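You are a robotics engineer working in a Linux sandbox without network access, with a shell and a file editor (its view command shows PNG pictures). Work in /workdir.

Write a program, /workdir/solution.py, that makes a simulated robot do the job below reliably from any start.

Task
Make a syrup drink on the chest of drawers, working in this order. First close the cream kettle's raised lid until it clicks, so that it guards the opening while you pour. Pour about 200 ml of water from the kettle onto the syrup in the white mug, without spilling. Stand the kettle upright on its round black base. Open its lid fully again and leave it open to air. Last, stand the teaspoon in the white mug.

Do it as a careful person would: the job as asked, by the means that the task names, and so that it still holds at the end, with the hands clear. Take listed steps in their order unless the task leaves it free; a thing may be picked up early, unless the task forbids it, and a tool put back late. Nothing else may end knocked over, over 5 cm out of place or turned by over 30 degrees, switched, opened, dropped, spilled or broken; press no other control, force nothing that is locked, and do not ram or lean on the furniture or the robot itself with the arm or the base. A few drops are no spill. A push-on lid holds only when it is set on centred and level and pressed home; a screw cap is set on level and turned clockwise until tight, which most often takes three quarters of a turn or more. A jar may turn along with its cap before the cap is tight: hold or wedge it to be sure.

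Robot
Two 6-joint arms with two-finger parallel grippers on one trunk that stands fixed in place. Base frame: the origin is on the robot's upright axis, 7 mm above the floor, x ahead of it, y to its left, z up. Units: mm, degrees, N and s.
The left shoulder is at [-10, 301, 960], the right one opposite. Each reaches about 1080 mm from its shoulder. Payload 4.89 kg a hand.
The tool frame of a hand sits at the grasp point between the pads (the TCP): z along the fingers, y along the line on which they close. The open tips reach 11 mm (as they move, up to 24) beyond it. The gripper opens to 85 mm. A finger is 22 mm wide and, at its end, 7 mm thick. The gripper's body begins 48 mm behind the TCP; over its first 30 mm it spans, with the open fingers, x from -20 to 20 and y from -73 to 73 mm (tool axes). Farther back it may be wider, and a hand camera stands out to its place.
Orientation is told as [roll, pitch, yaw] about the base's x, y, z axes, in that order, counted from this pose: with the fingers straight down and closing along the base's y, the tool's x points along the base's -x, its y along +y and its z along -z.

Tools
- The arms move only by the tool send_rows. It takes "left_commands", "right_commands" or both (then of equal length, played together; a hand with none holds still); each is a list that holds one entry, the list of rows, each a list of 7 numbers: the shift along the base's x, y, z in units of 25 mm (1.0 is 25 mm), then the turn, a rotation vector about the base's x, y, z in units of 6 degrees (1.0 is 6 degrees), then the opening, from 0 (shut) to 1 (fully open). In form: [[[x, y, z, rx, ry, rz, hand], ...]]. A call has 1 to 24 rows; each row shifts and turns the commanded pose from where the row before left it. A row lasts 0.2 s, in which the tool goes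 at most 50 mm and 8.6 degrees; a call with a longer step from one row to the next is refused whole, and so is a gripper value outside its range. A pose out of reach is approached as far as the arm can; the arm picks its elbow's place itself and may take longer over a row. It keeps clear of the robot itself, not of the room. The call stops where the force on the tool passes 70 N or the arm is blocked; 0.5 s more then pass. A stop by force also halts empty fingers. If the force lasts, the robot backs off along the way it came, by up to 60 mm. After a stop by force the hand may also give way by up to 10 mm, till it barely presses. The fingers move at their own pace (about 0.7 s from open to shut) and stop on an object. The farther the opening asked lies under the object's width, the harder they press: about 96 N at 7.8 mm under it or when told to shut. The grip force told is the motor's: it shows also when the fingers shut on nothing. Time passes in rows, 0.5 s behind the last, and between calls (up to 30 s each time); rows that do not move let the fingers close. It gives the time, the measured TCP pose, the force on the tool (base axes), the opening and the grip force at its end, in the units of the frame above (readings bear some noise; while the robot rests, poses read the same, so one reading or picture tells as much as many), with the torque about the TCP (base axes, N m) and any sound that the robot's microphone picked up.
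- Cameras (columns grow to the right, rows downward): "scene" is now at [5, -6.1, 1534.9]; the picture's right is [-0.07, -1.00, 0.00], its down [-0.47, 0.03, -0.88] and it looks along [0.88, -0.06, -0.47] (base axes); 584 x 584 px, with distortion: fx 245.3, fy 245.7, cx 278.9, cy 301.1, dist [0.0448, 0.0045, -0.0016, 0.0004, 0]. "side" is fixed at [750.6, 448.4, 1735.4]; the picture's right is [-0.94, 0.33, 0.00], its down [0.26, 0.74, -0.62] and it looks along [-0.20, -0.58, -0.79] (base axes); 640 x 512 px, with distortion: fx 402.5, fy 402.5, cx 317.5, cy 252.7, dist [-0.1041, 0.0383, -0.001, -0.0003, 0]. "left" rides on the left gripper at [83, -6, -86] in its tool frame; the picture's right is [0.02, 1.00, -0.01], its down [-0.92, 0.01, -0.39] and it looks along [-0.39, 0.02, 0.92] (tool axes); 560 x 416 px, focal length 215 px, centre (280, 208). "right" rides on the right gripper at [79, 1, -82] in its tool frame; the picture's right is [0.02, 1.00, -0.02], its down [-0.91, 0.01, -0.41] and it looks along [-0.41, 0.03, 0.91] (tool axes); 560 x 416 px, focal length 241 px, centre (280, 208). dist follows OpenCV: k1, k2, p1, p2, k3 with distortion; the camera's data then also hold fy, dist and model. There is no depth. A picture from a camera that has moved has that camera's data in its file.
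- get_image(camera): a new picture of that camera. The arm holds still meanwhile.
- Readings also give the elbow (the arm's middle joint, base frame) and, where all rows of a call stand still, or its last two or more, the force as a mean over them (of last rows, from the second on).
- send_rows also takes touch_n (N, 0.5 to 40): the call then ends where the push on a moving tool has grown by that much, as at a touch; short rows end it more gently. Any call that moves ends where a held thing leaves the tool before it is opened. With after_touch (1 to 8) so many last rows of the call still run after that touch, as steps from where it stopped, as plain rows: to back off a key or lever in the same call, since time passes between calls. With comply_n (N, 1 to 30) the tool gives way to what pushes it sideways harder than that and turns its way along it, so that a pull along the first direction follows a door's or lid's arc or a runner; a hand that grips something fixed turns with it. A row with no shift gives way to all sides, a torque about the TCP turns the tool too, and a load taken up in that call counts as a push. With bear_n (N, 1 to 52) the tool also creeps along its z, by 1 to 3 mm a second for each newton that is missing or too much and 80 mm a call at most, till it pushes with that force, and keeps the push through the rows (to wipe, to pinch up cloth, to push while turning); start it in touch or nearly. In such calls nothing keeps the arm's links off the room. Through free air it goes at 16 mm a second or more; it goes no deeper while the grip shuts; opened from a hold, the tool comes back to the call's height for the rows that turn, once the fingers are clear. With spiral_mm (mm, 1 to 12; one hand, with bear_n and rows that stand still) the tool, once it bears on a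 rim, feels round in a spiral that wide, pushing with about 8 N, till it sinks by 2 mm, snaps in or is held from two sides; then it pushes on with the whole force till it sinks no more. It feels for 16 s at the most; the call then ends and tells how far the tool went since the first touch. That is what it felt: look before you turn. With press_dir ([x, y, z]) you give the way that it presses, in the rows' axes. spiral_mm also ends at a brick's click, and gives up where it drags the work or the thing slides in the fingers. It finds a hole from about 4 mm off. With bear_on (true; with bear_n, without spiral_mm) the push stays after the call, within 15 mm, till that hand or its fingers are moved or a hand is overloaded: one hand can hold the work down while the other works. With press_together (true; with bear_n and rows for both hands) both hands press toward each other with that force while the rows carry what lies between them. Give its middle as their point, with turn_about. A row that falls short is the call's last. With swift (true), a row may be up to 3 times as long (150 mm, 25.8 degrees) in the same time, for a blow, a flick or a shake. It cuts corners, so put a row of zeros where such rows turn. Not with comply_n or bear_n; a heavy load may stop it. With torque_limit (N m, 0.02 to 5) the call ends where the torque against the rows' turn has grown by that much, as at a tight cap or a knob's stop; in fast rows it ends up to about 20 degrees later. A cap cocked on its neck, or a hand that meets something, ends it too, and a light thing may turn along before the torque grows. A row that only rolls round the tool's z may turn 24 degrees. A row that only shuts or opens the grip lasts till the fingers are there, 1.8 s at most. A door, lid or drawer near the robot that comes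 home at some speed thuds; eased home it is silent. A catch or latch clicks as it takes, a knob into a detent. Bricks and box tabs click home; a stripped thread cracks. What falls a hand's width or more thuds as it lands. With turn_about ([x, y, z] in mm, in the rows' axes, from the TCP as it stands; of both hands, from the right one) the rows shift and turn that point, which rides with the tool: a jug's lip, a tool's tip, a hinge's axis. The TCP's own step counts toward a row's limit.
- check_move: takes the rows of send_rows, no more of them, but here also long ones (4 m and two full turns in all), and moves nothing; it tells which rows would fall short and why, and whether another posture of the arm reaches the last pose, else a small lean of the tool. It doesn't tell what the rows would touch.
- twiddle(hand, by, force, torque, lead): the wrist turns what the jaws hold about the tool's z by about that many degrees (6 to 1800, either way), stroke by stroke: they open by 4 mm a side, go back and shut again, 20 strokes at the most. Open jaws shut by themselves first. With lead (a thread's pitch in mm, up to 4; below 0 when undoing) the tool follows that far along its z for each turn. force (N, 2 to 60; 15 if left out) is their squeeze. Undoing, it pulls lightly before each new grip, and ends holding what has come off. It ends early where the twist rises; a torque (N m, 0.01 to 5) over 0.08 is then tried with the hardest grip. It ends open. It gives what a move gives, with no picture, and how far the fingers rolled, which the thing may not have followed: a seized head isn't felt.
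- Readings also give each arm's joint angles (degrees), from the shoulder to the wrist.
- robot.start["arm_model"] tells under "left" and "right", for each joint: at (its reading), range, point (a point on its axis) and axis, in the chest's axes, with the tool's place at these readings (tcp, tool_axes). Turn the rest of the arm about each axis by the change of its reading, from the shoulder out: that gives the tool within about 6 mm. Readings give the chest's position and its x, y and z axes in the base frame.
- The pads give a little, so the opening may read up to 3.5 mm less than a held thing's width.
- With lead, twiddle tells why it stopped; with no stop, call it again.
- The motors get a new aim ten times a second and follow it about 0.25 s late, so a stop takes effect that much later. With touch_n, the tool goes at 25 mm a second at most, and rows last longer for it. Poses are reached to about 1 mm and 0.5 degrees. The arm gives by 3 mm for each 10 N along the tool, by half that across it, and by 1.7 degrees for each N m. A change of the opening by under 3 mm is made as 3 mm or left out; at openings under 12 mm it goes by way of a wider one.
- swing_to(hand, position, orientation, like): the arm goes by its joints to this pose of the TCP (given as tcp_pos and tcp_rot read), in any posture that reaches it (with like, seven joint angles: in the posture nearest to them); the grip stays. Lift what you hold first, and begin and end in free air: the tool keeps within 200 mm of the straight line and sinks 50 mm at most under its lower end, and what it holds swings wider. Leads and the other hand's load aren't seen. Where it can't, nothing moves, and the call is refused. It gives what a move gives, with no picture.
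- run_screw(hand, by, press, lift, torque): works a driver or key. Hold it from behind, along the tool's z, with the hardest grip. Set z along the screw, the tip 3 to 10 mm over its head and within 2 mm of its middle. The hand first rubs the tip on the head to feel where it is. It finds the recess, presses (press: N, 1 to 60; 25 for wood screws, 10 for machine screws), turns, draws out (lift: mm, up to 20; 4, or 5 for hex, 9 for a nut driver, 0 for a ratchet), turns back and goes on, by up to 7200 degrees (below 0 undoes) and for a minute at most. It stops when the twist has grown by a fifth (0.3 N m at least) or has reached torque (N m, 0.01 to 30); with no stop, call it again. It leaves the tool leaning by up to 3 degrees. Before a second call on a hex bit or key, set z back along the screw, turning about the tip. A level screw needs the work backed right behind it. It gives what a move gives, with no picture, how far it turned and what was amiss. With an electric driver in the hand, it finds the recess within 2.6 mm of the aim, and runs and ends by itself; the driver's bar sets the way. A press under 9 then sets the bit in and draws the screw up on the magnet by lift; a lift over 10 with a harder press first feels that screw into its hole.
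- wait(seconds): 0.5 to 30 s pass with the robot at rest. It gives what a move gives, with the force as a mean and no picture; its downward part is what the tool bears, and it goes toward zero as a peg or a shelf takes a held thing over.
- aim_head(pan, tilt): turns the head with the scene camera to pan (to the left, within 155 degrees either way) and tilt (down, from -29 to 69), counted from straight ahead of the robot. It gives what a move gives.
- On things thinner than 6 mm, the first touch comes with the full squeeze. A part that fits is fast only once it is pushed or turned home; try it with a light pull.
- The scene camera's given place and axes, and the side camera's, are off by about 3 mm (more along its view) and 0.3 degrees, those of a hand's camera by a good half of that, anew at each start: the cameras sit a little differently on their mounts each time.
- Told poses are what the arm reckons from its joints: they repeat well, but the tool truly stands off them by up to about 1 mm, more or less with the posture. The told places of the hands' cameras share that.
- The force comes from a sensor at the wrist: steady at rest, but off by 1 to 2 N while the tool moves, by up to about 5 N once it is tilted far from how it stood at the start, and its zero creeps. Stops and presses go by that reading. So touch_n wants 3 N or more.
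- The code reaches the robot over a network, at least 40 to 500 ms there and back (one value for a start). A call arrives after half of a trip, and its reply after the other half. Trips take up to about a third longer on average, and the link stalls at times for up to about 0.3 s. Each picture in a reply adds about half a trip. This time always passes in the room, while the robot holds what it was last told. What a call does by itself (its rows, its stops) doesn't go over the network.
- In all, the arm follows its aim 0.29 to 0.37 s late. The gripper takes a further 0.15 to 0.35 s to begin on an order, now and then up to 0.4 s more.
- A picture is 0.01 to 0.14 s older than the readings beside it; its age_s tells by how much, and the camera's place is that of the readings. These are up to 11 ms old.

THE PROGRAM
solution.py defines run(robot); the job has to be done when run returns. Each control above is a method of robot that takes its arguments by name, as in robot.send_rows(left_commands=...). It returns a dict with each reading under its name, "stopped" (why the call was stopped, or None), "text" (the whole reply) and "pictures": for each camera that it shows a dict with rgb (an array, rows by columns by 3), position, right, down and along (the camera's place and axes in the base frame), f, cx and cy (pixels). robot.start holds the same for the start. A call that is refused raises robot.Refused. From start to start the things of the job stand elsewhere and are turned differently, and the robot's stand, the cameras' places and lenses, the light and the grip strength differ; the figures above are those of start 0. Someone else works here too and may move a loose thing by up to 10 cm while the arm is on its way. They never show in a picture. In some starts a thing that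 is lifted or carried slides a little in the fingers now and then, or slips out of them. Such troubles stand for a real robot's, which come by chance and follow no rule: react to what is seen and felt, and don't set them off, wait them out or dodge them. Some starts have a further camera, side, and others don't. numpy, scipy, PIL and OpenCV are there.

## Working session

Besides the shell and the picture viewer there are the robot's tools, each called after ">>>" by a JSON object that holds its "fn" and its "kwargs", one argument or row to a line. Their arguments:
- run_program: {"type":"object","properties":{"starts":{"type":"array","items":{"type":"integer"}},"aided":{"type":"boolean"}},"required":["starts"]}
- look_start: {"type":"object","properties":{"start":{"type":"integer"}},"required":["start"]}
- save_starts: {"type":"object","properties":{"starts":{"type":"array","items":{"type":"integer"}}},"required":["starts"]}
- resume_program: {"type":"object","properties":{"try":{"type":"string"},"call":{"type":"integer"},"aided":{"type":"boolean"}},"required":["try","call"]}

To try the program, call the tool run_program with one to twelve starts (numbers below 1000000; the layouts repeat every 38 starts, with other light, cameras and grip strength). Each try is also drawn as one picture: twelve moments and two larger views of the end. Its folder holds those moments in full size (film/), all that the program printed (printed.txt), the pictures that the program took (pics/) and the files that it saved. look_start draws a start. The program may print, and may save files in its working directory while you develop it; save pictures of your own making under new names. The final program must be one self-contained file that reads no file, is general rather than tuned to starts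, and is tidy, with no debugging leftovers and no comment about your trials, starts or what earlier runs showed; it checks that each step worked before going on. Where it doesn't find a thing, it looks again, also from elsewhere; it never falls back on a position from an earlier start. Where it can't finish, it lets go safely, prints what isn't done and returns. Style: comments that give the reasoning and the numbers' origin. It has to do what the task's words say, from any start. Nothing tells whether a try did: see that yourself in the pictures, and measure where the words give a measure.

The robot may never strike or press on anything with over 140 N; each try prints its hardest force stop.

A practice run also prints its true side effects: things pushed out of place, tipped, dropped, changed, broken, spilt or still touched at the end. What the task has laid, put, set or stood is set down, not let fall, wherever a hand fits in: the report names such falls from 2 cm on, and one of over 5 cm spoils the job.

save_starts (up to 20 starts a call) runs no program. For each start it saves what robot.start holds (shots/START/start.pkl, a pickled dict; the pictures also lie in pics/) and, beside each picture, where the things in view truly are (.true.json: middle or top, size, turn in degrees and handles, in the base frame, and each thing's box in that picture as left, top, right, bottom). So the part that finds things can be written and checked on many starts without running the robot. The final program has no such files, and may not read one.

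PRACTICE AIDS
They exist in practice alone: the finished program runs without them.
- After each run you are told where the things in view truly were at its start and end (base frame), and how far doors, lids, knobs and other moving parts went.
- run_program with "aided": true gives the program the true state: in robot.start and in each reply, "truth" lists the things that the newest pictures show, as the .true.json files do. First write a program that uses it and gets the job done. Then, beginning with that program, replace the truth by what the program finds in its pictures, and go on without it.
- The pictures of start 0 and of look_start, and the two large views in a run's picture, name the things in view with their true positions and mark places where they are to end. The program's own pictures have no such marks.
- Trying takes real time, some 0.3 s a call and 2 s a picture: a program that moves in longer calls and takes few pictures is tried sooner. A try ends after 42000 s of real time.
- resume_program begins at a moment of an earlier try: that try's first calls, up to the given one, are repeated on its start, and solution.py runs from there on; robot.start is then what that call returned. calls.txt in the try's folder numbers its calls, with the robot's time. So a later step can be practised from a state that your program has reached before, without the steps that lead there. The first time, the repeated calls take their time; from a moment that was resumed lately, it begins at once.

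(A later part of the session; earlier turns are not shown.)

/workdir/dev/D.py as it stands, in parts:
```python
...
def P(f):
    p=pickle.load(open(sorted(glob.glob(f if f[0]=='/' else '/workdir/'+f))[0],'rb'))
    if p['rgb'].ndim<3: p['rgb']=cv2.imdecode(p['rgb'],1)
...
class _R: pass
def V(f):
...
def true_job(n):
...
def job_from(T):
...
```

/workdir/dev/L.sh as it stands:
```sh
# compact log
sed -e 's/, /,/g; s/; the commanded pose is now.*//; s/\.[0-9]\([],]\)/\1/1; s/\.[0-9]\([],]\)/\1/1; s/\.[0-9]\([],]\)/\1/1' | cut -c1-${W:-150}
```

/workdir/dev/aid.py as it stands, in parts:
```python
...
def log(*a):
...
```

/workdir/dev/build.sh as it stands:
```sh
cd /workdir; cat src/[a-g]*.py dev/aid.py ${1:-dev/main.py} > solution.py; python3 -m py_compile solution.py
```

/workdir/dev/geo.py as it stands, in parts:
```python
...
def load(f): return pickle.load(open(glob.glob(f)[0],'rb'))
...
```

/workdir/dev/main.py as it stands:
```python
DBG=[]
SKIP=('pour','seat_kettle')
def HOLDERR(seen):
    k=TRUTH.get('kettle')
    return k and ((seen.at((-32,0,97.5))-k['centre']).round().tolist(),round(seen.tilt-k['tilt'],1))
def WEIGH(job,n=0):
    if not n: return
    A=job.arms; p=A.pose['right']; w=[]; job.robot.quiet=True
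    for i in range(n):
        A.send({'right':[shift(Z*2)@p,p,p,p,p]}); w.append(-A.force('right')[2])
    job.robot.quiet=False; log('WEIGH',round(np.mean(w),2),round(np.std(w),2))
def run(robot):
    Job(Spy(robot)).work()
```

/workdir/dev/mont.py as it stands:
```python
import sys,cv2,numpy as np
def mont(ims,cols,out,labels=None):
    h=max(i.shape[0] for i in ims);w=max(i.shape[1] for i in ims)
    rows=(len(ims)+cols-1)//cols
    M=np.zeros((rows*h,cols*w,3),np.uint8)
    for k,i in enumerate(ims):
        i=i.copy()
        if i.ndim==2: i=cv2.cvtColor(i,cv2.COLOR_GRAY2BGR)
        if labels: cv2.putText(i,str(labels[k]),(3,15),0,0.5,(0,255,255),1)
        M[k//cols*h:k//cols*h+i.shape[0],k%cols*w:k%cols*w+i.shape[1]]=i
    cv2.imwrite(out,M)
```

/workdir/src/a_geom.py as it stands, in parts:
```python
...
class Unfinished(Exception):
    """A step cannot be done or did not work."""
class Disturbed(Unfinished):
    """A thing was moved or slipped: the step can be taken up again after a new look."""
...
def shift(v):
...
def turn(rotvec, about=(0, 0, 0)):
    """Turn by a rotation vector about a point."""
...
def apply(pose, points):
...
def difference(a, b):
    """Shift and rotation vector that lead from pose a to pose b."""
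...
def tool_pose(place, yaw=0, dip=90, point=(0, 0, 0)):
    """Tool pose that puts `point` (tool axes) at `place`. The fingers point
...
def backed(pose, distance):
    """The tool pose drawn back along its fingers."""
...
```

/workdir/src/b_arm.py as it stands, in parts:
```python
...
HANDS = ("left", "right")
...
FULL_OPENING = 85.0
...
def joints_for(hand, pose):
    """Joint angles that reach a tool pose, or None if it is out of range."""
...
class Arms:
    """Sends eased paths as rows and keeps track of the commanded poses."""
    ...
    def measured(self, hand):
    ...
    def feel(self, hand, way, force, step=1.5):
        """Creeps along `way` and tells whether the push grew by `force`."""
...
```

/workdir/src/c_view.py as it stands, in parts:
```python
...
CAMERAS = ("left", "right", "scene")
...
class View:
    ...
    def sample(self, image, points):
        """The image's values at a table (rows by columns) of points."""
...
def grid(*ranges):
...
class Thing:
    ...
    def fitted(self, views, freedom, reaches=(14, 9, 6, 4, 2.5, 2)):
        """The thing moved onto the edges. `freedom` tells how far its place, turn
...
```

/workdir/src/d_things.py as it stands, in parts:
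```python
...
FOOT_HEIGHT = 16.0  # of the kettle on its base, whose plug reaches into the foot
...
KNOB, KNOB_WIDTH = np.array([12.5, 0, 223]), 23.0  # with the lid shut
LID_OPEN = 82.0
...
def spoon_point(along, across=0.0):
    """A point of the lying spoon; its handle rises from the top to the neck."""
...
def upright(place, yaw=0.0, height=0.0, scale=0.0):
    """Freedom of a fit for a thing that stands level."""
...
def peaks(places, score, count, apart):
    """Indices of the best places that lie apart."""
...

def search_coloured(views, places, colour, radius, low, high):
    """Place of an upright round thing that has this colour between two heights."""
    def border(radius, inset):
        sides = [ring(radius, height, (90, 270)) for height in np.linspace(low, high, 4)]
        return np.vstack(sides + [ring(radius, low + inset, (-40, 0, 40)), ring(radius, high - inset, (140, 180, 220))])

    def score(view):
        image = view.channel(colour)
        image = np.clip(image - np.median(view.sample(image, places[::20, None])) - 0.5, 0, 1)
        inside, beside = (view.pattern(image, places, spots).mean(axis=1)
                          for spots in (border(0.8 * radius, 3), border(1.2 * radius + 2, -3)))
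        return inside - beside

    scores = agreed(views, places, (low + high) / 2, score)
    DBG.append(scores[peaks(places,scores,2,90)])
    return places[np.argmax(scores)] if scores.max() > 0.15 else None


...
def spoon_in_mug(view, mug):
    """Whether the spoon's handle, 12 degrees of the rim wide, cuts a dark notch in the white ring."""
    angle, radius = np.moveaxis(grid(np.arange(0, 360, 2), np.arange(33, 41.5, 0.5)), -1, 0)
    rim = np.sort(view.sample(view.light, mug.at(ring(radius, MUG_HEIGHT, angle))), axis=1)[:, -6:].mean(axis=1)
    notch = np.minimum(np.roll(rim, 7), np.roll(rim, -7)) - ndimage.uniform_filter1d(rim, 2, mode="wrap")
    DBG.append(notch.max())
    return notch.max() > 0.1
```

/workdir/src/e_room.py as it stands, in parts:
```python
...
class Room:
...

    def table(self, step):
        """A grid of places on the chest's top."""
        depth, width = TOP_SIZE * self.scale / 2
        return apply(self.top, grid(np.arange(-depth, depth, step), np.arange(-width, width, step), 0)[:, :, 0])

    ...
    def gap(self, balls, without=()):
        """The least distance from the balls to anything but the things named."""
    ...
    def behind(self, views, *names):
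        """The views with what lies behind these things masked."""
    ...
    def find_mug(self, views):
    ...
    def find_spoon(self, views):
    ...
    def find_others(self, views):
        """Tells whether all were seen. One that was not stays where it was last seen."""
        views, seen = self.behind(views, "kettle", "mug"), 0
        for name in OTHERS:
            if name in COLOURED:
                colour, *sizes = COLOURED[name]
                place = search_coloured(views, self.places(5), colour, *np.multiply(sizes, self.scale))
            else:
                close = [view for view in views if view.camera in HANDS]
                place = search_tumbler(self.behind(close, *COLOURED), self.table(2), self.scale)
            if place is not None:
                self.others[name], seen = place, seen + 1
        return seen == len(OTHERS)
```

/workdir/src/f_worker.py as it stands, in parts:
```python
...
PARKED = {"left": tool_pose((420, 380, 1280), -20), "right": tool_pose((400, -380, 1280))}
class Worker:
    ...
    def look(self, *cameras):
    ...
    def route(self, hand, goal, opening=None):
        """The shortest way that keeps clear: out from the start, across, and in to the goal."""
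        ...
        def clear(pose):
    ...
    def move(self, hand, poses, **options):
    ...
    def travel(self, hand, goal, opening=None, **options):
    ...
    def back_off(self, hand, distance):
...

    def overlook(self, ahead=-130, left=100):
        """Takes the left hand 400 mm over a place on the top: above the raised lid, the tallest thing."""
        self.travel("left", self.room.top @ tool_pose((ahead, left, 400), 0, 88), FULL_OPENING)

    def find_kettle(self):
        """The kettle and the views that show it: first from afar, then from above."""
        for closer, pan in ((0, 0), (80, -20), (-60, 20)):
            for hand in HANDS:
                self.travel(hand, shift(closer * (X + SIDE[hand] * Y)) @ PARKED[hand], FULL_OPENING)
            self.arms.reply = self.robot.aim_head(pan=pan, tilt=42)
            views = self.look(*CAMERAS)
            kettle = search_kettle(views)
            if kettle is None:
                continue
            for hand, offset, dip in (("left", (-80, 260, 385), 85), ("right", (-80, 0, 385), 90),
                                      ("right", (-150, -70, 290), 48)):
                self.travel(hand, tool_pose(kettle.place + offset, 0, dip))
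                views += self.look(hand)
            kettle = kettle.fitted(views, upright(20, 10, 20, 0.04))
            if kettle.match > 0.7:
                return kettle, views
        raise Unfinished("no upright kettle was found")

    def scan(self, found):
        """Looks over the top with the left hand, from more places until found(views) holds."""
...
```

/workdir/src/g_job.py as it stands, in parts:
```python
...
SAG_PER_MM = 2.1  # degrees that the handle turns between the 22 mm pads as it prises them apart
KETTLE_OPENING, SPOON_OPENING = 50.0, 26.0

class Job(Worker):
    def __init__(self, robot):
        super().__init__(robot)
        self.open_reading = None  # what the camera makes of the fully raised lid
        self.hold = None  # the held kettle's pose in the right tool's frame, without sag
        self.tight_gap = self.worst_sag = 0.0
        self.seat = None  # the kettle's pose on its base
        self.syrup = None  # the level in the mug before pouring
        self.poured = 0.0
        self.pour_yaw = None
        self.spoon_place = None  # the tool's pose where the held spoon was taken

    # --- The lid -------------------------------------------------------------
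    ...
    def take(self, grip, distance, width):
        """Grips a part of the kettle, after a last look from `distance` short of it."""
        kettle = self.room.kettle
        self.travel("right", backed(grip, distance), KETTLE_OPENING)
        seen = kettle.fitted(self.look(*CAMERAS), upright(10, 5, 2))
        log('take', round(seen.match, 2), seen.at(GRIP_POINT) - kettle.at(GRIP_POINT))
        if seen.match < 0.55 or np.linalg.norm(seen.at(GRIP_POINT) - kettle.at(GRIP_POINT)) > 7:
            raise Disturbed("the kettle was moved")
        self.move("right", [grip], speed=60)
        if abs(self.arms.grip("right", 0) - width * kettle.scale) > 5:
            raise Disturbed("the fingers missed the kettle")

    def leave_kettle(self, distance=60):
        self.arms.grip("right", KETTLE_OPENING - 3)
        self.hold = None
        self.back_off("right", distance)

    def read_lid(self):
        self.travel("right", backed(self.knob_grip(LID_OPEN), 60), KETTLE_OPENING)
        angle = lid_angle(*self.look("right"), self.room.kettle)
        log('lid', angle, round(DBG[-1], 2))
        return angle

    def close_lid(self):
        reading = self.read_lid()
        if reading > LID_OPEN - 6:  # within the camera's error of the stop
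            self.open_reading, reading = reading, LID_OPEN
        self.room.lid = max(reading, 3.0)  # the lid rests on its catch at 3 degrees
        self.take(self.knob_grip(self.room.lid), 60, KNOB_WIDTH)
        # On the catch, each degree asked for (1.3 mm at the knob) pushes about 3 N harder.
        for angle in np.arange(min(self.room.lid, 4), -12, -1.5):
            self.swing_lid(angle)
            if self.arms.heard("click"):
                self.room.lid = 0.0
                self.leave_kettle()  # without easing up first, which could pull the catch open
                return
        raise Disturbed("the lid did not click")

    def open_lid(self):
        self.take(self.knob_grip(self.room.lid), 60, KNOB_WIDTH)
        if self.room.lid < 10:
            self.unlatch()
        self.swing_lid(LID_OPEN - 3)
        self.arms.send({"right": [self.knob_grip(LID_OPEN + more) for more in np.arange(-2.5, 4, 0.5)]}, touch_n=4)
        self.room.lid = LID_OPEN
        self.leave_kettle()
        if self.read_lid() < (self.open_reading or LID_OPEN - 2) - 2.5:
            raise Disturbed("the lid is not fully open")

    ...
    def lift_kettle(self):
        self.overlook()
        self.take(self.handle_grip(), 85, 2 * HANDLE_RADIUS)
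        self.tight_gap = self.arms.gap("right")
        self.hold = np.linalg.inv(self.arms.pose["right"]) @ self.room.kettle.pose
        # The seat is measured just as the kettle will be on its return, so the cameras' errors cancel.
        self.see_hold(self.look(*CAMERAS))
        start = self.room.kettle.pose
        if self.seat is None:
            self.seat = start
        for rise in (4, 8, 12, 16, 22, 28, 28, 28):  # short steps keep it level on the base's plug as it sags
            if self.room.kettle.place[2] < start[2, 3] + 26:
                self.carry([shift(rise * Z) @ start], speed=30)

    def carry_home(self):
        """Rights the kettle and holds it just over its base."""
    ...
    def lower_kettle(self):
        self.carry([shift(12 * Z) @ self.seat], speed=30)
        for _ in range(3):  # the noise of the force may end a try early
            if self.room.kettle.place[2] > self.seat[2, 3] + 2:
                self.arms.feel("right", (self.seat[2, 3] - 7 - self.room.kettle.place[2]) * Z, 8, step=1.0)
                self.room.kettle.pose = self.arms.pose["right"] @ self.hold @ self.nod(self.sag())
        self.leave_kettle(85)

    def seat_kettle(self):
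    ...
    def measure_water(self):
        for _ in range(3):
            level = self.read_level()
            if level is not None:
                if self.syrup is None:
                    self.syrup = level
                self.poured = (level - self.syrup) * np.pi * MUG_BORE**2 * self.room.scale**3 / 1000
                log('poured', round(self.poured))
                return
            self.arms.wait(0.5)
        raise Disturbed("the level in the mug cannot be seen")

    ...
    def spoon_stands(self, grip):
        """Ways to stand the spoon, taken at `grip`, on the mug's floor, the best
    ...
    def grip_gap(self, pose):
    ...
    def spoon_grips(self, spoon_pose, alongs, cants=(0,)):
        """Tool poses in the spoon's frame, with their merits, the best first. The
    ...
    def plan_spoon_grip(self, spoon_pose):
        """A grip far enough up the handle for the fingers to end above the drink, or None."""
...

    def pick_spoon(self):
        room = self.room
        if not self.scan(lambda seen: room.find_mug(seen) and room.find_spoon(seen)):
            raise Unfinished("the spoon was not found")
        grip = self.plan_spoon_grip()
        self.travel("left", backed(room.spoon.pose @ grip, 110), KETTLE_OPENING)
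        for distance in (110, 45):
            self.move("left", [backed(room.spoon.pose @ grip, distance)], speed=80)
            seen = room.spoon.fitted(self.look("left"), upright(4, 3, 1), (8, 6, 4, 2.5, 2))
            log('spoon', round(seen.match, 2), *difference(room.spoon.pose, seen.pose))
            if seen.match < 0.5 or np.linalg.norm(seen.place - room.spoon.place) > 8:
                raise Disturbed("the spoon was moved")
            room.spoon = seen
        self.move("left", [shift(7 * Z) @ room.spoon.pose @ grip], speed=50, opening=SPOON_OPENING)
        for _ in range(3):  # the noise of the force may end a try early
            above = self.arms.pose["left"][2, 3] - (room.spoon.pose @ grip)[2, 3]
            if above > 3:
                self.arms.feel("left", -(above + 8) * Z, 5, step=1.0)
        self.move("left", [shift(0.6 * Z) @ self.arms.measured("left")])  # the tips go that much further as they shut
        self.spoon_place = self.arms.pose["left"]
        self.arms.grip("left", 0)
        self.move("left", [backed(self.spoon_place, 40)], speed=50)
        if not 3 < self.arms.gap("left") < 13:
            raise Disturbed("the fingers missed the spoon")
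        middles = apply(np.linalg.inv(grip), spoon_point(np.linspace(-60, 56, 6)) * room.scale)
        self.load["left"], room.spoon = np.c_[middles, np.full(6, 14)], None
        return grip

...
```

```bash
cd /workdir && sed -i 's/return notch.max() > 0.1$/return notch.max() > 0.16/' src/d_things.py && python3 - <<'E'
f='src/g_job.py'; s=open(f).read()
a=s.index('    def pick_spoon(')
s=s[:a]+'''    def fingers_down(self, pose):
        """Finds the top with the left fingertips, by feel, near this pose."""
        self.move("left", [shift(7 * Z) @ pose], speed=50)
        for _ in range(3):  # the noise of the force may end a try early
            above = self.arms.pose["left"][2, 3] - pose[2, 3]
            if above > 3:
                self.arms.feel("left", -(above + 8) * Z, 5, step=1.0)
        self.move("left", [shift(0.6 * Z) @ self.arms.measured("left")])  # the tips go that much further as they shut

    def pick_spoon(self):
        room = self.room
        self.scan(lambda seen: all([room.find_mug(seen), room.find_others(seen), room.find_spoon(seen)]))
        if room.spoon is None:
            raise Unfinished("the spoon was not found")
        grip = self.plan_spoon_grip(room.spoon.pose)
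        if grip is None:
            # Any grip will do to fetch it out. Only the neck lies high enough for canted fingers.
            grips = self.spoon_grips(room.spoon.pose, (-16, -36)) + self.spoon_grips(room.spoon.pose, (2,), (0, -12, 12))
            if not grips:
                raise Unfinished("there is no room to take the spoon")
            grip = max(grips, key=lambda option: option[0])[1]
        log('grip', grip[:3, 3], grip[:3, 2].round(2).tolist(), round(grip[1, 1]), round(self.grip_gap(room.spoon.pose @ grip)))
        self.travel("left", backed(room.spoon.pose @ grip, 90), SPOON_OPENING + 10)
        for distance in (90, 40):
            self.move("left", [backed(room.spoon.pose @ grip, distance)], speed=80)
            seen = room.spoon.fitted(self.look("left"), upright(4, 3, 1), (8, 6, 4, 2.5, 2))
            log('spoon', round(seen.match, 2), *difference(room.spoon.pose, seen.pose))
            if seen.match < 0.5 or np.linalg.norm(seen.place - room.spoon.place) > 8:
                raise Disturbed("the spoon was moved")
            room.spoon = seen
        self.spoon_grip, self.arms.opening["left"] = grip, SPOON_OPENING
        self.fingers_down(room.spoon.pose @ grip)
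        self.arms.grip("left", 0)
        middles = apply(np.linalg.inv(grip), spoon_point(np.linspace(-60, 56, 6)) * room.scale)
        self.load["left"], room.spoon = np.c_[middles, np.full(6, 14)], None
        self.move("left", [shift(10 * Z) @ backed(self.arms.pose["left"], 25)], speed=50)
        self.check_spoon_held()

    def check_spoon_held(self):
        if not 1.5 < self.arms.gap("left") < 13:  # the handle is 5 to 10 mm wide
            raise Disturbed("the spoon is not in the fingers")

    def release_spoon(self):
        self.arms.grip("left", SPOON_OPENING)
        self.load["left"], self.spoon_grip = np.zeros((0, 4)), None
        self.back_off("left", 60)

    def lay_spoon(self):
        """Lays the held spoon where there is most room, turned so that it is easy to take."""
        room = self.room
        places = apply(room.top, grid(np.arange(-140, 141, 20), np.arange(-100, 321, 20), 0).reshape(-1, 3) * room.scale)
        free = np.array([room.gap(np.r_[place, 0][None], ("top",)) for place in places])
        for place, yaw in itertools.product(places[peaks(places, free, 6, 60)], sorted(range(-180, 180, 30), key=abs)):
            pose = shift(place) @ turn(Z * yaw) @ self.spoon_grip
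            if (self.grip_gap(pose) > 15 and self.plan_spoon_grip(shift(place) @ turn(Z * yaw)) is not None
                    and self.route("left", shift(40 * Z) @ pose)):
                log('lay', place, yaw)
                self.travel("left", shift(40 * Z) @ pose)
                self.fingers_down(pose)
                return self.release_spoon()
        raise Unfinished("there is no free place for the spoon")

    def mug_in_place(self):
        mug = self.room.mug.fitted(self.room.behind(self.look(*CAMERAS), "kettle"), upright(6), (9, 6, 4, 2.5, 2))
        log('mug', round(mug.match, 2), mug.place - self.room.mug.place)
        return mug.match > 0.5 and np.linalg.norm(mug.place - self.room.mug.place) < 7

    def stand_spoon(self):
        self.travel("right", PARKED["right"], FULL_OPENING)
        for _ in range(3):
            self.pick_spoon()
            stand = next((stand for stand in self.spoon_stands(self.spoon_grip)[:6] if self.route("left", stand[1])), None)
            if stand is not None:
                break
            self.lay_spoon()
        else:
            raise Unfinished("the spoon cannot be brought to the mug")
        _, over, final = stand
        self.travel("left", over)
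        if not self.mug_in_place():
            raise Disturbed("the mug was moved")
        self.arms.feel("left", final[:3, 3] + 12 * Z - over[:3, 3], 6, step=5.0)
        above = self.arms.pose["left"][2, 3] - final[2, 3]
        self.check_spoon_held()
        if above > 25 or not self.mug_in_place():
            self.move("left", [over], speed=60)
            raise Disturbed("the spoon missed the mug")
        self.arms.feel("left", -(above + 3) * Z, 3, step=1.0)
        self.release_spoon()
        for height, ahead in ((330, 10), (400, -60)):
            self.travel("left", tool_pose(self.room.mug.place + (ahead, 0, height)), FULL_OPENING)
            view, = self.look("left")
            if spoon_in_mug(view, self.room.mug.fitted([view], upright(6))):
                log('in mug', DBG[-1])
                return
        raise Disturbed("the spoon does not stand in the mug")

    # --- Order and trouble -----------------------------------------------------

    def recover(self, step):
        """Frees the hands as far as needed and looks at the things anew."""
        room = self.room
        if step == self.stand_spoon:
            self.let_go()
        elif self.hold is not None:
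            self.carry_home()
            self.scan(lambda seen: room.find_mug(seen) and room.find_others(seen))
        else:
            self.let_go()
            room.kettle, _ = self.find_kettle()
            if step != self.seat_kettle and room.kettle_raised():  # the base has gone along with it
                room.base.pose, self.seat = room.kettle.pose @ shift(-FOOT_HEIGHT * room.scale * Z), None
            reading = self.read_lid()
            room.lid = reading and min(reading + LID_OPEN - (self.open_reading or LID_OPEN), LID_OPEN)

    def let_go(self):
        """Sets down what is held and takes the hands off it."""
        if self.hold is not None:
            self.carry_home()
            self.lower_kettle()
        elif self.at_kettle:
            self.leave_kettle()
        if self.spoon_grip is not None and self.arms.gap("left") > 1.5:
            self.lay_spoon()
        self.load["left"], self.spoon_grip = np.zeros((0, 4)), None

    def clear_hands(self):
        self.let_go()
        for hand in HANDS:
            self.travel(hand, PARKED[hand], FULL_OPENING)

    def insist(self, step, tries=5):
        for attempt in range(tries):
            try:
                if attempt and self.room is not None and step != self.clear_hands:
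                    self.recover(step)
                log('==', step.__name__); self.robot.tag = step.__name__[:5]
                return step()
            except Disturbed as trouble:
                print(f"Trouble: {trouble}.")
        raise Unfinished(f"it failed {tries} times")

    def work(self):
        steps = [(self.survey, "find the things"), (self.close_lid, "close the lid"), (self.pour, "pour the water"),
                 (self.seat_kettle, "stand the kettle on its base"), (self.open_lid, "open the lid"),
                 (self.stand_spoon, "stand the spoon in the mug")]
        steps = [s for s in steps if s[0].__name__ not in SKIP]
        for remaining in (steps, [(self.clear_hands, "take the hands clear")]):
            try:
                while remaining:
                    self.insist(remaining[0][0])
                    remaining.pop(0)
            except (Unfinished, self.robot.Refused) as trouble:
                print(f"Not done: {', '.join(name for _, name in remaining)} ({trouble}).")


'''
s=s.replace('''        self.spoon_place = None  # the tool's pose where the held spoon was taken
''','''        self.spoon_grip = None  # the left tool's pose in the held spoon's frame
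''')
s=s.replace('''        self.hold = None  # the held''','''        self.at_kettle = False  # whether the right fingers are round its knob or handle
        self.hold = None  # the held''')
s=s.replace('KETTLE_OPENING, SPOON_OPENING = 50.0, 26.0','KETTLE_OPENING, SPOON_OPENING = 50.0, 24.0\nKNOB_STANDOFF, HANDLE_STANDOFF = 48.0, 85.0  # the fingers are clear of each when drawn back so far')
s=s.replace('''        self.move("right", [grip], speed=60)
        if abs(self.arms.grip("right", 0) - width * kettle.scale) > 5:
            raise Disturbed("the fingers missed the kettle")
''','''        self.at_kettle = True
        self.move("right", [grip], speed=60)
        if abs(self.arms.grip("right", 0) - width * kettle.scale) > 5:
            raise Disturbed("the fingers missed the kettle")
        # The shutting fingers pull the hand over to where the kettle truly is.
        pull = difference(grip, self.arms.measured("right"))[0] @ grip[:3, 1]
        kettle.pose = shift(pull * grip[:3, 1]) @ kettle.pose
''')
s=s.replace('''    def leave_kettle(self, distance=60):
        self.arms.grip("right", KETTLE_OPENING - 3)
        self.hold = None
''','''    def leave_kettle(self, distance=KNOB_STANDOFF):
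        self.arms.grip("right", KETTLE_OPENING - 3)
        self.hold, self.at_kettle = None, False
''')
s=s.replace('(LID_OPEN), 60)','(LID_OPEN), KNOB_STANDOFF)').replace('lid), 60, KNOB','lid), KNOB_STANDOFF, KNOB').replace('grip(), 85,','grip(), HANDLE_STANDOFF,').replace('leave_kettle(85)','leave_kettle(HANDLE_STANDOFF)')
s=s.replace('''            self.seat = start
''','''            self.seat = start if self.room.kettle_raised() else self.room.base.pose @ shift(FOOT_HEIGHT * self.room.scale * Z)
''')
s=s.replace('''    def open_lid(self):
''','''    def open_lid(self):
        if not self.room.kettle_raised():
            self.seat_kettle()
''')
s=s.replace('''                self.poured = (level''','''                self.room.level = level
                self.poured = (level''')
open(f,'w').write(s)
f='src/e_room.py'; s=open(f).read()
s=s.replace('''    def table(self''','''    def kettle_raised(self):
        """Whether the kettle stands at the height of its base rather than on the bare top."""
        return self.kettle.place[2] - self.top[2, 3] > FOOT_HEIGHT / 2

    def table(self''')
open(f,'w').write(s)
s=open('dev/main.py').read()
s=s.replace('''def run(robot):
''','''_sv=Job.survey
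def survey(self):
    _sv(self)
    if 'pour' in SKIP: self.room.level=11+200e3/np.pi/35**2/self.room.scale**3
Job.survey=survey
def run(robot):
''')
open('dev/main.py','w').write(s)
E
sh dev/build.sh
```

```text
(no output)
```

```bash
cd /workdir && python3 - <<'E'
f='src/g_job.py'; s=open(f).read()
def rep(a,b):
    global s
    assert s.count(a)==1,a
    s=s.replace(a,b)
rep('''        self.spoon_grip, self.arms.opening["left"] = grip, SPOON_OPENING
''','''        self.arms.opening["left"] = SPOON_OPENING
''')
rep('''        self.load["left"], room.spoon = np.c_[middles, np.full(6, 14)], None
''','''        self.load["left"], self.spoon_grip, room.spoon = np.c_[middles, np.full(6, 14)], grip, None
''')
rep('''        self.check_spoon_held()

    def check_spoon_held(self):
        if not 1.5 < self.arms.gap("left") < 13:  # the handle is 5 to 10 mm wide
            raise Disturbed("the spoon is not in the fingers")
''','''        if not self.holds_spoon():
            raise Disturbed("the fingers missed the spoon")

    def holds_spoon(self):
        if not 1.5 < self.arms.gap("left") < 13:  # the handle is 5 to 10 mm wide
            self.load["left"], self.spoon_grip = np.zeros((0, 4)), None
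        return self.spoon_grip is not None
''')
rep('''            self.pick_spoon()
            stand''','''            if not self.holds_spoon():
                self.pick_spoon()
            stand''')
rep('''        self.check_spoon_held()
        if above > 25 or''','''        if above > 25 or not self.holds_spoon() or''')
rep('''        if step == self.stand_spoon:
            self.let_go()
        elif self.hold is not None:
            self.carry_home()
            self.scan(lambda seen: room.find_mug(seen) and room.find_others(seen))
        else:
''','''        if self.hold is not None:
            self.carry_home()
        if self.hold is not None or self.holds_spoon():
            self.scan(lambda seen: room.find_mug(seen) and room.find_others(seen))
        elif step != self.stand_spoon:
''')
rep('''        if self.spoon_grip is not None and self.arms.gap("left") > 1.5:
            self.lay_spoon()
        self.load["left"], self.spoon_grip = np.zeros((0, 4)), None
''','''        if self.holds_spoon():
            self.lay_spoon()
''')
open(f,'w').write(s)
f='src/f_worker.py'; s=open(f).read()
rep('''tool_pose((ahead, left, 400), 0, 88), FULL_OPENING)''','''tool_pose((ahead, left, 400), 0, 88),
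                    None if len(self.load["left"]) else FULL_OPENING)''')
rep('''            if kettle.match > 0.7:
                return kettle, views
''','''            leaning = kettle.fitted(views, (8, 8, 8, 4, 4, 4, 0))  # as it does beside the base's plug
            kettle = leaning if leaning.tilt > 2.5 and leaning.match > kettle.match else kettle
            if kettle.match > 0.7:
                return kettle, views
''')
open(f,'w').write(s)
E
sh dev/build.sh
```

```text
(no output)
```

>>> {"fn": "run_program", "kwargs": {
  "starts": [76,79,80,92,95,50,62,64],
  "aided": true
}}

```text
start 76: the program ran to its end; ended at 102 s after 58 calls; force stops 0; side effects: none; picture: runs/012_start76/film.png
truly, at the start (base frame, mm): kettle lid middle [755.0, -349.0, 1036.0], turned to 82.0 degrees (shut 0.0, open 82.0); kettle middle [757.0, -328.0, 881.0], turned -97.0 degrees; mug middle [827.0, -72.0, 817.0], turned 98.0 degrees; kettle base middle [760.0, -297.0, 782.0], turned -97.0 degrees; teaspoon middle [830.0, 129.0, 778.0], turned -89.0 degrees
truly, at the end (base frame, mm): kettle lid middle [755.0, -348.0, 1036.0], turned to 81.9 degrees (shut 0.0, open 82.0); kettle middle [757.0, -327.0, 882.0], turned -97.0 degrees; mug middle [827.0, -72.0, 817.0], turned 98.0 degrees; kettle base middle [760.0, -297.0, 782.0], turned -97.0 degrees; teaspoon middle [830.0, 129.0, 778.0], turned -89.0 degrees
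truly, parts that move: kettle lid turns from 0 (shut) to 82 (open) degrees: 82 at the start, -0 to 82 on the way, 81.9 at the end; kettle switch turns from 0 (shut) to 14 (open) degrees: 0 at the start, 0 to 0 on the way, 0 at the end; top chest drawer slides from 0 (shut) to 334 (open) mm: 0 at the start, 0 to 0 on the way, 0 at the end
Not done: stand the spoon in the mug (the left arm has no clear way).

start 79: the program ran to its end; ended at 143 s after 81 calls; force stops 0; side effects: none; picture: runs/012_start79/film.png
truly, at the start (base frame, mm): kettle lid middle [753.0, -217.0, 1081.0], turned to 82.0 degrees (shut 0.0, open 82.0); kettle middle [751.0, -196.0, 922.0], turned -88.0 degrees; mug middle [628.0, 322.0, 856.0], turned 35.0 degrees; kettle base middle [750.0, -164.0, 820.0], turned -88.0 degrees; teaspoon middle [764.0, 352.0, 815.0], turned -66.0 degrees; tumbler middle [672.0, 225.0, 854.0], turned -135.0 degrees
truly, at the end (base frame, mm): kettle lid middle [752.0, -217.0, 1081.0], turned to 81.9 degrees (shut 0.0, open 82.0); kettle middle [751.0, -195.0, 922.0], turned -88.0 degrees; mug middle [628.0, 322.0, 856.0], turned 35.0 degrees; kettle base middle [750.0, -164.0, 820.0], turned -88.0 degrees; teaspoon middle [594.0, 299.0, 880.0], turned 32.0 degrees
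truly, parts that move: kettle lid turns from 0 (shut) to 82 (open) degrees: 82 at the start, -0 to 82 on the way, 81.9 at the end; kettle switch turns from 0 (shut) to 14 (open) degrees: 0 at the start, 0 to 0 on the way, 0 at the end; top chest drawer slides from 0 (shut) to 343 (open) mm: 0 at the start, 0 to 0 on the way, 0 at the end

start 80: the program ran to its end; ended at 112 s after 56 calls; force stops 0; side effects: none; picture: runs/012_start80/film.png
truly, at the start (base frame, mm): kettle lid middle [773.0, -304.0, 1087.0], turned to 82.0 degrees (shut 0.0, open 82.0); kettle middle [774.0, -282.0, 925.0], turned -92.0 degrees; mug middle [789.0, -12.0, 858.0], turned -1.0 degrees; kettle base middle [775.0, -250.0, 821.0], turned -92.0 degrees; teaspoon middle [866.0, 325.0, 816.0], turned 176.0 degrees
truly, at the end (base frame, mm): kettle lid middle [773.0, -306.0, 1087.0], turned to 81.9 degrees (shut 0.0, open 82.0); kettle middle [774.0, -283.0, 925.0], turned -92.0 degrees; mug middle [789.0, -12.0, 858.0], turned -1.0 degrees; kettle base middle [775.0, -250.0, 821.0], turned -92.0 degrees; teaspoon middle [866.0, 325.0, 816.0], turned 176.0 degrees
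truly, parts that move: kettle lid turns from 0 (shut) to 82 (open) degrees: 82 at the start, -0 to 82 on the way, 81.9 at the end; kettle switch turns from 0 (shut) to 14 (open) degrees: 0 at the start, 0 to 0 on the way, 0 at the end; top chest drawer slides from 0 (shut) to 350 (open) mm: 0 at the start, 0 to 0 on the way, 0 at the end
Not done: stand the spoon in the mug (the left arm has no clear way).

start 92: the program ran to its end; ended at 162 s after 85 calls; force stops 0; side effects: none; picture: runs/012_start92/film.png
truly, at the start (base frame, mm): kettle lid middle [772.0, -182.0, 1043.0], turned to 82.0 degrees (shut 0.0, open 82.0); kettle middle [771.0, -161.0, 888.0], turned -89.0 degrees; mug middle [715.0, 42.0, 823.0], turned 175.0 degrees; kettle base middle [770.0, -130.0, 787.0], turned -89.0 degrees; teaspoon middle [734.0, 362.0, 783.0], turned 72.0 degrees
truly, at the end (base frame, mm): kettle lid middle [773.0, -186.0, 1043.0], turned to 81.8 degrees (shut 0.0, open 82.0); kettle middle [772.0, -164.0, 888.0], turned -90.0 degrees; mug middle [715.0, 42.0, 823.0], turned 175.0 degrees; kettle base middle [770.0, -130.0, 787.0], turned -89.0 degrees; teaspoon middle [732.0, 32.0, 839.0], turned 76.0 degrees
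truly, parts that move: kettle lid turns from 0 (shut) to 82 (open) degrees: 82 at the start, -0 to 82 on the way, 81.8 at the end; kettle switch turns from 0 (shut) to 14 (open) degrees: 0 at the start, 0 to 0 on the way, 0 at the end; top chest drawer slides from 0 (shut) to 336 (open) mm: 0 at the start, 0 to 0 on the way, 0 at the end; second chest drawer slides from 0 (shut) to 336 (open) mm: 0 at the start, 0 to 0 on the way, 0 at the end

start 95: the program ran to its end; ended at 142 s after 87 calls; force stops 0; side effects: none; picture: runs/012_start95/film.png
truly, at the start (base frame, mm): kettle lid middle [796.0, -147.0, 1100.0], turned to 82.0 degrees (shut 0.0, open 82.0); kettle middle [793.0, -125.0, 939.0], turned -83.0 degrees; mug middle [793.0, 162.0, 871.0], turned 117.0 degrees; kettle base middle [789.0, -93.0, 835.0], turned -83.0 degrees; teaspoon middle [777.0, 308.0, 830.0], turned 6.0 degrees
truly, at the end (base frame, mm): kettle lid middle [798.0, -151.0, 1100.0], turned to 82.0 degrees (shut 0.0, open 82.0); kettle middle [795.0, -128.0, 939.0], turned -84.0 degrees; mug middle [793.0, 162.0, 871.0], turned 117.0 degrees; kettle base middle [789.0, -93.0, 835.0], turned -83.0 degrees; teaspoon middle [794.0, 141.0, 889.0], turned 54.0 degrees
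truly, parts that move: kettle lid turns from 0 (shut) to 82 (open) degrees: 82 at the start, -0 to 82 on the way, 82 at the end; kettle switch turns from 0 (shut) to 14 (open) degrees: 0 at the start, 0 to 0 on the way, 0 at the end; top chest drawer slides from 0 (shut) to 349 (open) mm: 0 at the start, 0 to 0 on the way, 0 at the end; second chest drawer slides from 0 (shut) to 349 (open) mm: 0 at the start, 0 to 0 on the way, 0 at the end
Trouble: the spoon was moved.
Not done: stand the spoon in the mug (the left arm has no clear way).

start 50: the program ran to its end; ended at 247 s after 134 calls; force stops 0; side effects: none; picture: runs/012_start50/film.png
truly, at the start (base frame, mm): kettle lid middle [767.0, -195.0, 1056.0], turned to 82.0 degrees (shut 0.0, open 82.0); kettle middle [766.0, -173.0, 901.0], turned -88.0 degrees; mug middle [779.0, 40.0, 836.0], turned 14.0 degrees; kettle base middle [764.0, -143.0, 800.0], turned -88.0 degrees; teaspoon middle [784.0, 294.0, 796.0], turned 104.0 degrees
truly, at the end (base frame, mm): kettle lid middle [768.0, -195.0, 1056.0], turned to 81.9 degrees (shut 0.0, open 82.0); kettle middle [767.0, -174.0, 901.0], turned -89.0 degrees; mug middle [779.0, 40.0, 836.0], turned 14.0 degrees; kettle base middle [764.0, -143.0, 800.0], turned -88.0 degrees; teaspoon middle [770.0, 35.0, 852.0], turned 174.0 degrees
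truly, parts that move: kettle lid turns from 0 (shut) to 82 (open) degrees: 82 at the start, -0 to 82 on the way, 81.9 at the end; kettle switch turns from 0 (shut) to 14 (open) degrees: 0 at the start, 0 to 0 on the way, 0 at the end; top chest drawer slides from 0 (shut) to 336 (open) mm: 0 at the start, 0 to 0 on the way, 0 at the end; second chest drawer slides from 0 (shut) to 336 (open) mm: 0 at the start, 0 to 0 on the way, 0 at the end
Trouble: the spoon was moved.

start 62: the program ran to its end; ended at 111 s after 56 calls; force stops 0; side effects: none; picture: runs/012_start62/film.png
truly, at the start (base frame, mm): kettle lid middle [769.0, -315.0, 1099.0], turned to 82.0 degrees (shut 0.0, open 82.0); kettle middle [769.0, -293.0, 937.0], turned -92.0 degrees; mug middle [742.0, -110.0, 869.0], turned -29.0 degrees; kettle base middle [770.0, -260.0, 832.0], turned -92.0 degrees; teaspoon middle [808.0, 206.0, 828.0], turned -48.0 degrees
truly, at the end (base frame, mm): kettle lid middle [769.0, -316.0, 1099.0], turned to 81.9 degrees (shut 0.0, open 82.0); kettle middle [770.0, -294.0, 937.0], turned -92.0 degrees; mug middle [742.0, -110.0, 869.0], turned -29.0 degrees; kettle base middle [771.0, -260.0, 832.0], turned -92.0 degrees; teaspoon middle [808.0, 206.0, 828.0], turned -48.0 degrees
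truly, parts that move: kettle lid turns from 0 (shut) to 82 (open) degrees: 82 at the start, -0 to 82 on the way, 81.9 at the end; kettle switch turns from 0 (shut) to 14 (open) degrees: 0 at the start, 0 to 0 on the way, 0 at the end; top chest drawer slides from 0 (shut) to 350 (open) mm: 0 at the start, 0 to 0 on the way, 0 at the end
Not done: stand the spoon in the mug (the left arm has no clear way).

start 64: the program ran to its end; ended at 27 s after 16 calls; force stops 0; side effects: none; picture: runs/012_start64/film.png
truly, at the start (base frame, mm): kettle lid middle [777.0, -306.0, 1107.0], turned to 82.0 degrees (shut 0.0, open 82.0); kettle middle [780.0, -284.0, 944.0], turned -97.0 degrees; mug middle [800.0, -76.0, 875.0], turned -95.0 degrees; kettle base middle [783.0, -252.0, 838.0], turned -97.0 degrees; teaspoon middle [729.0, 270.0, 834.0], turned 90.0 degrees
truly, at the end (base frame, mm): kettle lid middle [777.0, -306.0, 1107.0], turned to 82.0 degrees (shut 0.0, open 82.0); kettle middle [780.0, -284.0, 944.0], turned -97.0 degrees; mug middle [800.0, -76.0, 875.0], turned -95.0 degrees; kettle base middle [783.0, -252.0, 838.0], turned -97.0 degrees; teaspoon middle [729.0, 270.0, 834.0], turned 90.0 degrees
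truly, parts that move: kettle lid turns from 0 (shut) to 82 (open) degrees: 82 at the start, 82 to 82 on the way, 82 at the end; kettle switch turns from 0 (shut) to 14 (open) degrees: 0 at the start, 0 to 0 on the way, 0 at the end
Not done: find the things, close the lid, open the lid, stand the spoon in the mug (the left arm has no clear way).
```

```bash
cd /workdir && for s in 64 76 80 62 95; do echo $s; tail -5 runs/012_start$s/log.txt | W=90 sh dev/L.sh; done; for s in 79 92 95 50; do echo "== $s"; awk '/== stand_spoon/{c++} c>=1' runs/012_start$s/log.txt | grep -v '^  #' | grep -v '^mug\|^spoon 0.[789]'; done;  grep -h '^lid' runs/012*/log.txt | tr '\n' ' '
```

```text
64
  #11 17.5 r [634,-322,1132] F [-1.1,0.3,1.2] g 85.2 0
  #13 21.0 l [743,201,1226] F [0.1,-0.3,-0.2] g 85.2 0
== clear_hands
  #15 24.4 l [419,379,1280] F [0.2,-0.2,0.1] g 85.2 0
  #16 27.1 r [399,-379,1280] F [0.8,0.2,0.4] g 85.2 0
76
  #53 92.7 l [716,148,1171] F [-0.1,-0.2,0.5] g 85.2 0
  #55 95.0 l [692,-39,1171] F [-0.4,0.1,-0.5] g 85.2 0
== clear_hands
  #57 100.5 l [420,379,1279] F [0.2,-0.2,-0.5] g 85.2 0
  #58 101.5 r [399,-380,1280] F [0.68,-0.44,0.17] g 85.2 0
80
  #51 101.9 l [705,198,1210] F [0.0,-1.2,-0.4] g 85.2 0
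  #53 104.8 l [696,8,1210] F [-1.2,-0.2,-0.5] g 85.2 0
== clear_hands
  #55 110.5 l [420,380,1280] F [-0.8,-0.9,-0.8] g 85.2 0
  #56 111.7 r [400,-379,1279] F [0.52,-0.01,-0.41] g 84.7 0
62
  #51 101.2 l [686,189,1221] F [0.7,-0.6,-0.5] g 85.2 0
  #53 104.0 l [681,-0,1221] F [0.5,0.2,-0.5] g 85.2 0
== clear_hands
  #55 110.0 l [418,379,1279] F [0.6,-0.9,0.1] g 85.2 0
  #56 111.2 r [400,-380,1280] F [-0.38,0.18,0.25] g 85.2 0
95
  #84 135.6 l [793,141,945] F [1.39,0.07,0.53] g 24.5 0
  #85 137.1 l [809,157,1000] F [1.3,0.1,-1.8] g 24.5 0
== clear_hands
  #86 141.3 l [419,378,1280] F [0.2,-0.5,0.2] g 84.7 0
  #87 142.2 r [400,-379,1279] F [-0.72,-0.03,-0.71] g 85.2 0
== 79
== stand_spoon
grip [-36.6   0.   26.4] [0.44, 0.0, -0.9] 1 12
in mug 0.3246665
== clear_hands
== 92
== stand_spoon
grip [-30.3   0.   25.9] [0.24, 0.0, -0.97] -1 9
in mug 0.5089836
== clear_hands
== 95
== stand_spoon
grip [-26.5   0.   24.4] [0.03, 0.0, -1.0] 1 21
spoon 0.0 [0. 0. 0.] [0. 0. 0.]
== stand_spoon
grip [-48.    0.   23.9] [0.77, 0.0, -0.64] 1 7
spoon 0.68 [ 2.   0.4 -0.3] [-0.  0. -1.]
spoon 0.55 [ 2.1  0.3 -0.3] [ 0.  -0.  -0.3]
== clear_hands
== 50
== stand_spoon
grip [-41.8   0.   25.5] [-0.17, 0.0, -0.98] -1 30
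spoon 0.0 [ 0.1  0.  -0. ] [-0.  0.  0.]
== stand_spoon
grip [ 1.3  5.5 25.8] [0.44, -0.19, -0.88] -1 18
lay [740.7 356.3 790.3] -30
grip [-35.8   0.   26.4] [0.44, 0.0, -0.9] -1 14
in mug 0.6335106
== clear_hands
lid 82.0 1.06 lid 83.0 1.0 lid 80.5 0.63 lid 81.0 0.57 lid 81.5 0.76 lid 81.0 0.69 lid 81.0 0.66 lid 81.5 0.73 lid 81.5 0.91 lid 82.5 0.93 lid 78.5 0.92 lid 82.0 0.93 lid 82.5 0.56 lid 86.0 0.45 
```

```bash
cd /workdir && cat > /tmp/a.py <<'E'
exec(open('/workdir/dev/D.py').read())
for pl in ((-130,250,400,88),(-130,60,400,88),(-130,100,400,88),(-30,160,400,88),(-200,160,400,88),(-60,320,400,88),(-160,60,400,85),(-160,250,400,85),(-130,60,400,80),(-60,160,400,75),(-60,320,400,80)):
    g=[]
    for n in range(38):
        j=true_job(n); r=_R(); r.start=P('runs/011_start76/p054*')['read']; j.arms=Arms(r)
        g.append(j.gap('left',j.room.top@tool_pose(pl[:3],0,pl[3]),85))
    g=np.array(g); print(pl,(g==-np.inf).sum(),np.sort(g[g>-np.inf])[:3])
E
python3 /tmp/a.py
```

```text
(-130, 250, 400, 88) 0 [282.  282.9 283.6]
(-130, 60, 400, 88) 2 [218.7 219.1 219.1]
(-130, 100, 400, 88) 1 [243.8 243.8 244.1]
(-30, 160, 400, 88) 10 [224.7 225.7 225.7]
(-200, 160, 400, 88) 0 [282.1 284.1 284.2]
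(-60, 320, 400, 88) 2 [213.6 213.6 216.1]
(-160, 60, 400, 85) 0 [231. 231. 231.]
(-160, 250, 400, 85) 0 [281.7 281.8 283.1]
(-130, 60, 400, 80) 0 [219. 219. 219.]
(-60, 160, 400, 75) 0 [276.2 276.2 276.2]
(-60, 320, 400, 80) 0 [214.3 214.3 216.7]
```

```bash
cd /workdir && python3 - <<'E'
def rep(a,b):
    global s
    assert s.count(a)==1,a
    s=s.replace(a,b)
f='src/f_worker.py'; s=open(f).read()
a=s.index('    def overlook('); b=s.index('    def find_kettle')
s=s[:a]+'''    def hover(self, hand, pose):
        """Takes a hand to a place to look from. If that is too far, it looks from further back."""
        for _ in range(12):
            if joints_for(hand, shift(10 * X) @ pose) is None:
                pose = shift(-10 * X) @ turn(-3 * Y, pose[:3, 3]) @ pose
        self.travel(hand, pose, None if len(self.load[hand]) else FULL_OPENING)

    def overlook(self, ahead=-130, left=100):
        """Takes the left hand 400 mm over a place on the top: above the raised lid, the tallest thing."""
        self.hover("left", self.room.top @ tool_pose((ahead, left, 400), 0, 88))

'''+s[b:]
rep('self.travel(hand, tool_pose(kettle.place + offset, 0, dip))','self.hover(hand, tool_pose(kettle.place + offset, 0, dip))')
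open(f,'w').write(s)
f='src/g_job.py'; s=open(f).read()
rep('self.travel("left", tool_pose(self.room.mug.place + (ahead, 0, height)), FULL_OPENING)','self.hover("left", tool_pose(self.room.mug.place + (ahead, 0, height)))')
rep('((330, 10), (400, -60))','((330, 0), (400, -60))')
rep('self.scan(lambda seen: all([room.find_mug(seen), room.find_others(seen), room.find_spoon(seen)]))','self.scan(lambda seen: room.update(seen) and room.find_spoon(seen))')
rep('self.scan(lambda seen: room.find_mug(seen) and room.find_others(seen))','self.scan(room.update)')
rep('(self.open_reading or LID_OPEN - 2) - 2.5','(self.open_reading or LID_OPEN) - 4')
open(f,'w').write(s)
f='src/e_room.py'; s=open(f).read()
s=s.rstrip('\n')+'''

    def update(self, views):
        """Looks for the standing things again and tells whether the mug was seen."""
        found = self.find_mug(views)
        self.find_others(views)
        return found


'''
open(f,'w').write(s)
E
cat > /tmp/a.py <<'E'
exec(open('/workdir/dev/D.py').read())
# do the left views alone give false finds of the others?
for d in sorted(glob.glob('runs/01[12]_start*')):
    fs=sorted(glob.glob('/workdir/'+d+'/p*left_stand*'))[:2]
    if len(fs)<2: continue
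    vs=[V(f) for f in fs]; T=vs[1].T; T.setdefault('tea tin',T.get('lid')); R=job_from(T).room; tr=dict(R.others); DBG.clear(); R.update(vs)
    print(d[5:],{k:round(np.linalg.norm(R.others[k]-tr[k])) for k in tr},[x.round(2).tolist() for x in DBG])
E
python3 /tmp/a.py
```

```text
011_start76 {'flask': 5, 'tin': 1, 'bottle': 701, 'tumbler': 3} [[0.67, 0.11], [0.4, 0.16], [0.16, 0.14], [2.29, 0.64]]
011_start77 {'flask': 4, 'tin': 3, 'bottle': 511, 'tumbler': 2} [[0.62, 0.13], [0.34, 0.17], [0.16, 0.15], [3.03, 0.85]]
011_start79 {'flask': 2, 'tin': 2, 'bottle': 513, 'tumbler': 5} [[0.57, 0.11], [0.25, 0.17], [0.16, 0.14], [2.38, 0.4]]
011_start80 {'flask': 2, 'tin': 4, 'bottle': 607, 'tumbler': 0} [[0.61, 0.12], [0.33, 0.09], [0.27, 0.26], [2.87, 0.93]]
011_start82 {'flask': 5, 'tin': 6, 'bottle': 429, 'tumbler': 3} [[0.55, 0.19], [0.33, 0.17], [0.18, 0.16], [3.78, 0.81]]
011_start95 {'flask': 11, 'tin': 1, 'bottle': 0, 'tumbler': 6} [[0.68, 0.11], [0.48, 0.19], [0.1, 0.1], [2.4, 0.43]]
011_start96 {'flask': 7, 'tin': 6, 'bottle': 0, 'tumbler': 4} [[0.5, 0.12], [0.35, 0.14], [0.1, 0.1], [2.07, 0.76]]
012_start50 {'flask': 3, 'tin': 6, 'bottle': 0, 'tumbler': 3} [[0.63, 0.09], [0.27, 0.04], [0.12, 0.07], [2.53, 0.84]]
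012_start62 {'flask': 2, 'tin': 8, 'bottle': 0, 'tumbler': 6} [[0.5, 0.11], [0.32, 0.17], [0.08, 0.06], [2.9, 0.9]]
012_start76 {'flask': 2, 'tin': 3, 'bottle': 0, 'tumbler': 3} [[0.68, 0.09], [0.4, 0.17], [0.15, 0.13], [2.58, 0.91]]
012_start79 {'flask': 3, 'tin': 1, 'bottle': 723, 'tumbler': 5} [[0.57, 0.11], [0.27, 0.16], [0.16, 0.15], [2.74, 0.46]]
012_start80 {'flask': 3, 'tin': 8, 'bottle': 732, 'tumbler': 1} [[0.61, 0.12], [0.33, 0.09], [0.43, 0.41], [2.38, 0.37]]
012_start92 {'flask': 4, 'tin': 4, 'bottle': 0, 'tumbler': 5} [[0.59, 0.11], [0.3, 0.1], [0.1, 0.07], [2.79, 0.7]]
012_start95 {'flask': 8, 'tin': 3, 'bottle': 0, 'tumbler': 6} [[0.69, 0.1], [0.5, 0.13], [0.08, 0.08], [2.21, 0.7]]
```

```bash
cd /workdir && python3 - <<'E'
def rep(a,b):
    global s
    assert s.count(a)==1,a
    s=s.replace(a,b)
f='src/e_room.py'; s=open(f).read()
rep('''                place = search_coloured(views, self.places(5), colour, *np.multiply(sizes, self.scale))
''','''                places = self.places(5)
                if name in self.others:  # nobody moves a thing by over 100 mm
                    places = places[np.linalg.norm(places - self.others[name], axis=1) < 115]
                place = search_coloured(views, places, colour, *np.multiply(sizes, self.scale))
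''')
open(f,'w').write(s)
f='src/d_things.py'; s=open(f).read()
rep('''def search_coloured(views, places, colour''','''def search_coloured(views, wood, places, colour''')
rep('''view.sample(image, places[::20, None])''','''view.sample(image, wood)''')
rep('''has this colour between two heights."""''','''has, between two heights, more of this colour than the wood."""''')
open(f,'w').write(s)
f='src/e_room.py'; s=open(f).read()
rep('search_coloured(views, places,','search_coloured(views, self.table(20), places,')
open(f,'w').write(s)
E
cat > /tmp/a.py <<'E'
exec(open('/workdir/dev/D.py').read())
for d in sorted(glob.glob('runs/01[12]_start*'))[int(sys.argv[1])::2]:
    fs=sorted(glob.glob('/workdir/'+d+'/p*_surve*'))
    if len(fs)<8: continue
    vs=[V(f) for f in fs]; T=vs[-1].T; T.setdefault('tea tin',T.get('lid')); R=job_from(T).room; tr=dict(R.others); R.others={}; DBG.clear(); R.find_others(vs[2:8])
    print(d[5:],len(fs),[round(np.linalg.norm(R.others.get(k,0)-tr[k])) for k in tr],[x.round(2).tolist() for x in DBG])
E
python3 /tmp/a.py 0 & python3 /tmp/a.py 1 >/tmp/o1; wait; cat /tmp/o1
```

```text
011_start76 8 [7, 9, 3, 2] [[0.66, 0.11], [0.34, 0.08], [0.68, 0.15], [2.97, 0.86]]
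011_start79 8 [2, 6, 6, 4] [[0.69, 0.16], [0.28, 0.07], [0.58, 0.13], [2.51, 0.55]]
011_start82 8 [5, 6, 4, 2] [[0.65, 0.09], [0.27, 0.16], [0.56, 0.15], [3.87, 0.66]]
011_start95 8 [4, 3, 9, 3] [[0.67, 0.11], [0.52, 0.17], [0.42, 0.17], [1.97, 0.63]]
012_start50 8 [3, 662, 2, 2] [[0.68, 0.13], [0.24, 0.03], [0.69, 0.11], [2.46, 0.79]]
012_start79 8 [2, 6, 6, 4] [[0.68, 0.15], [0.29, 0.07], [0.57, 0.18], [2.81, 0.64]]
012_start92 8 [3, 4, 5, 3] [[0.7, 0.14], [0.3, 0.07], [0.68, 0.06], [3.02, 0.45]]
011_start77 8 [5, 4, 5, 1] [[0.7, 0.1], [0.36, 0.11], [0.62, 0.21], [3.03, 0.66]]
011_start80 8 [4, 618, 4, 2] [[0.69, 0.11], [0.27, 0.05], [0.52, 0.25], [2.81, 0.32]]
011_start92 8 [3, 4, 3, 3] [[0.7, 0.13], [0.29, 0.07], [0.68, 0.07], [2.99, 0.45]]
011_start96 8 [1, 4, 1, 3] [[0.63, 0.13], [0.34, 0.1], [0.42, 0.11], [2.93, 0.94]]
012_start62 8 [2, 9, 4, 4] [[0.66, 0.16], [0.31, 0.13], [0.66, 0.07], [3.16, 0.93]]
012_start76 8 [7, 9, 3, 2] [[0.66, 0.12], [0.34, 0.08], [0.66, 0.13], [3.02, 0.74]]
012_start80 8 [4, 618, 4, 2] [[0.69, 0.11], [0.27, 0.06], [0.52, 0.27], [2.54, 0.39]]
012_start95 8 [1, 3, 2] [[0.67, 0.09], [0.52, 0.17], [0.46, 0.12], [1.95, 0.61]]
```

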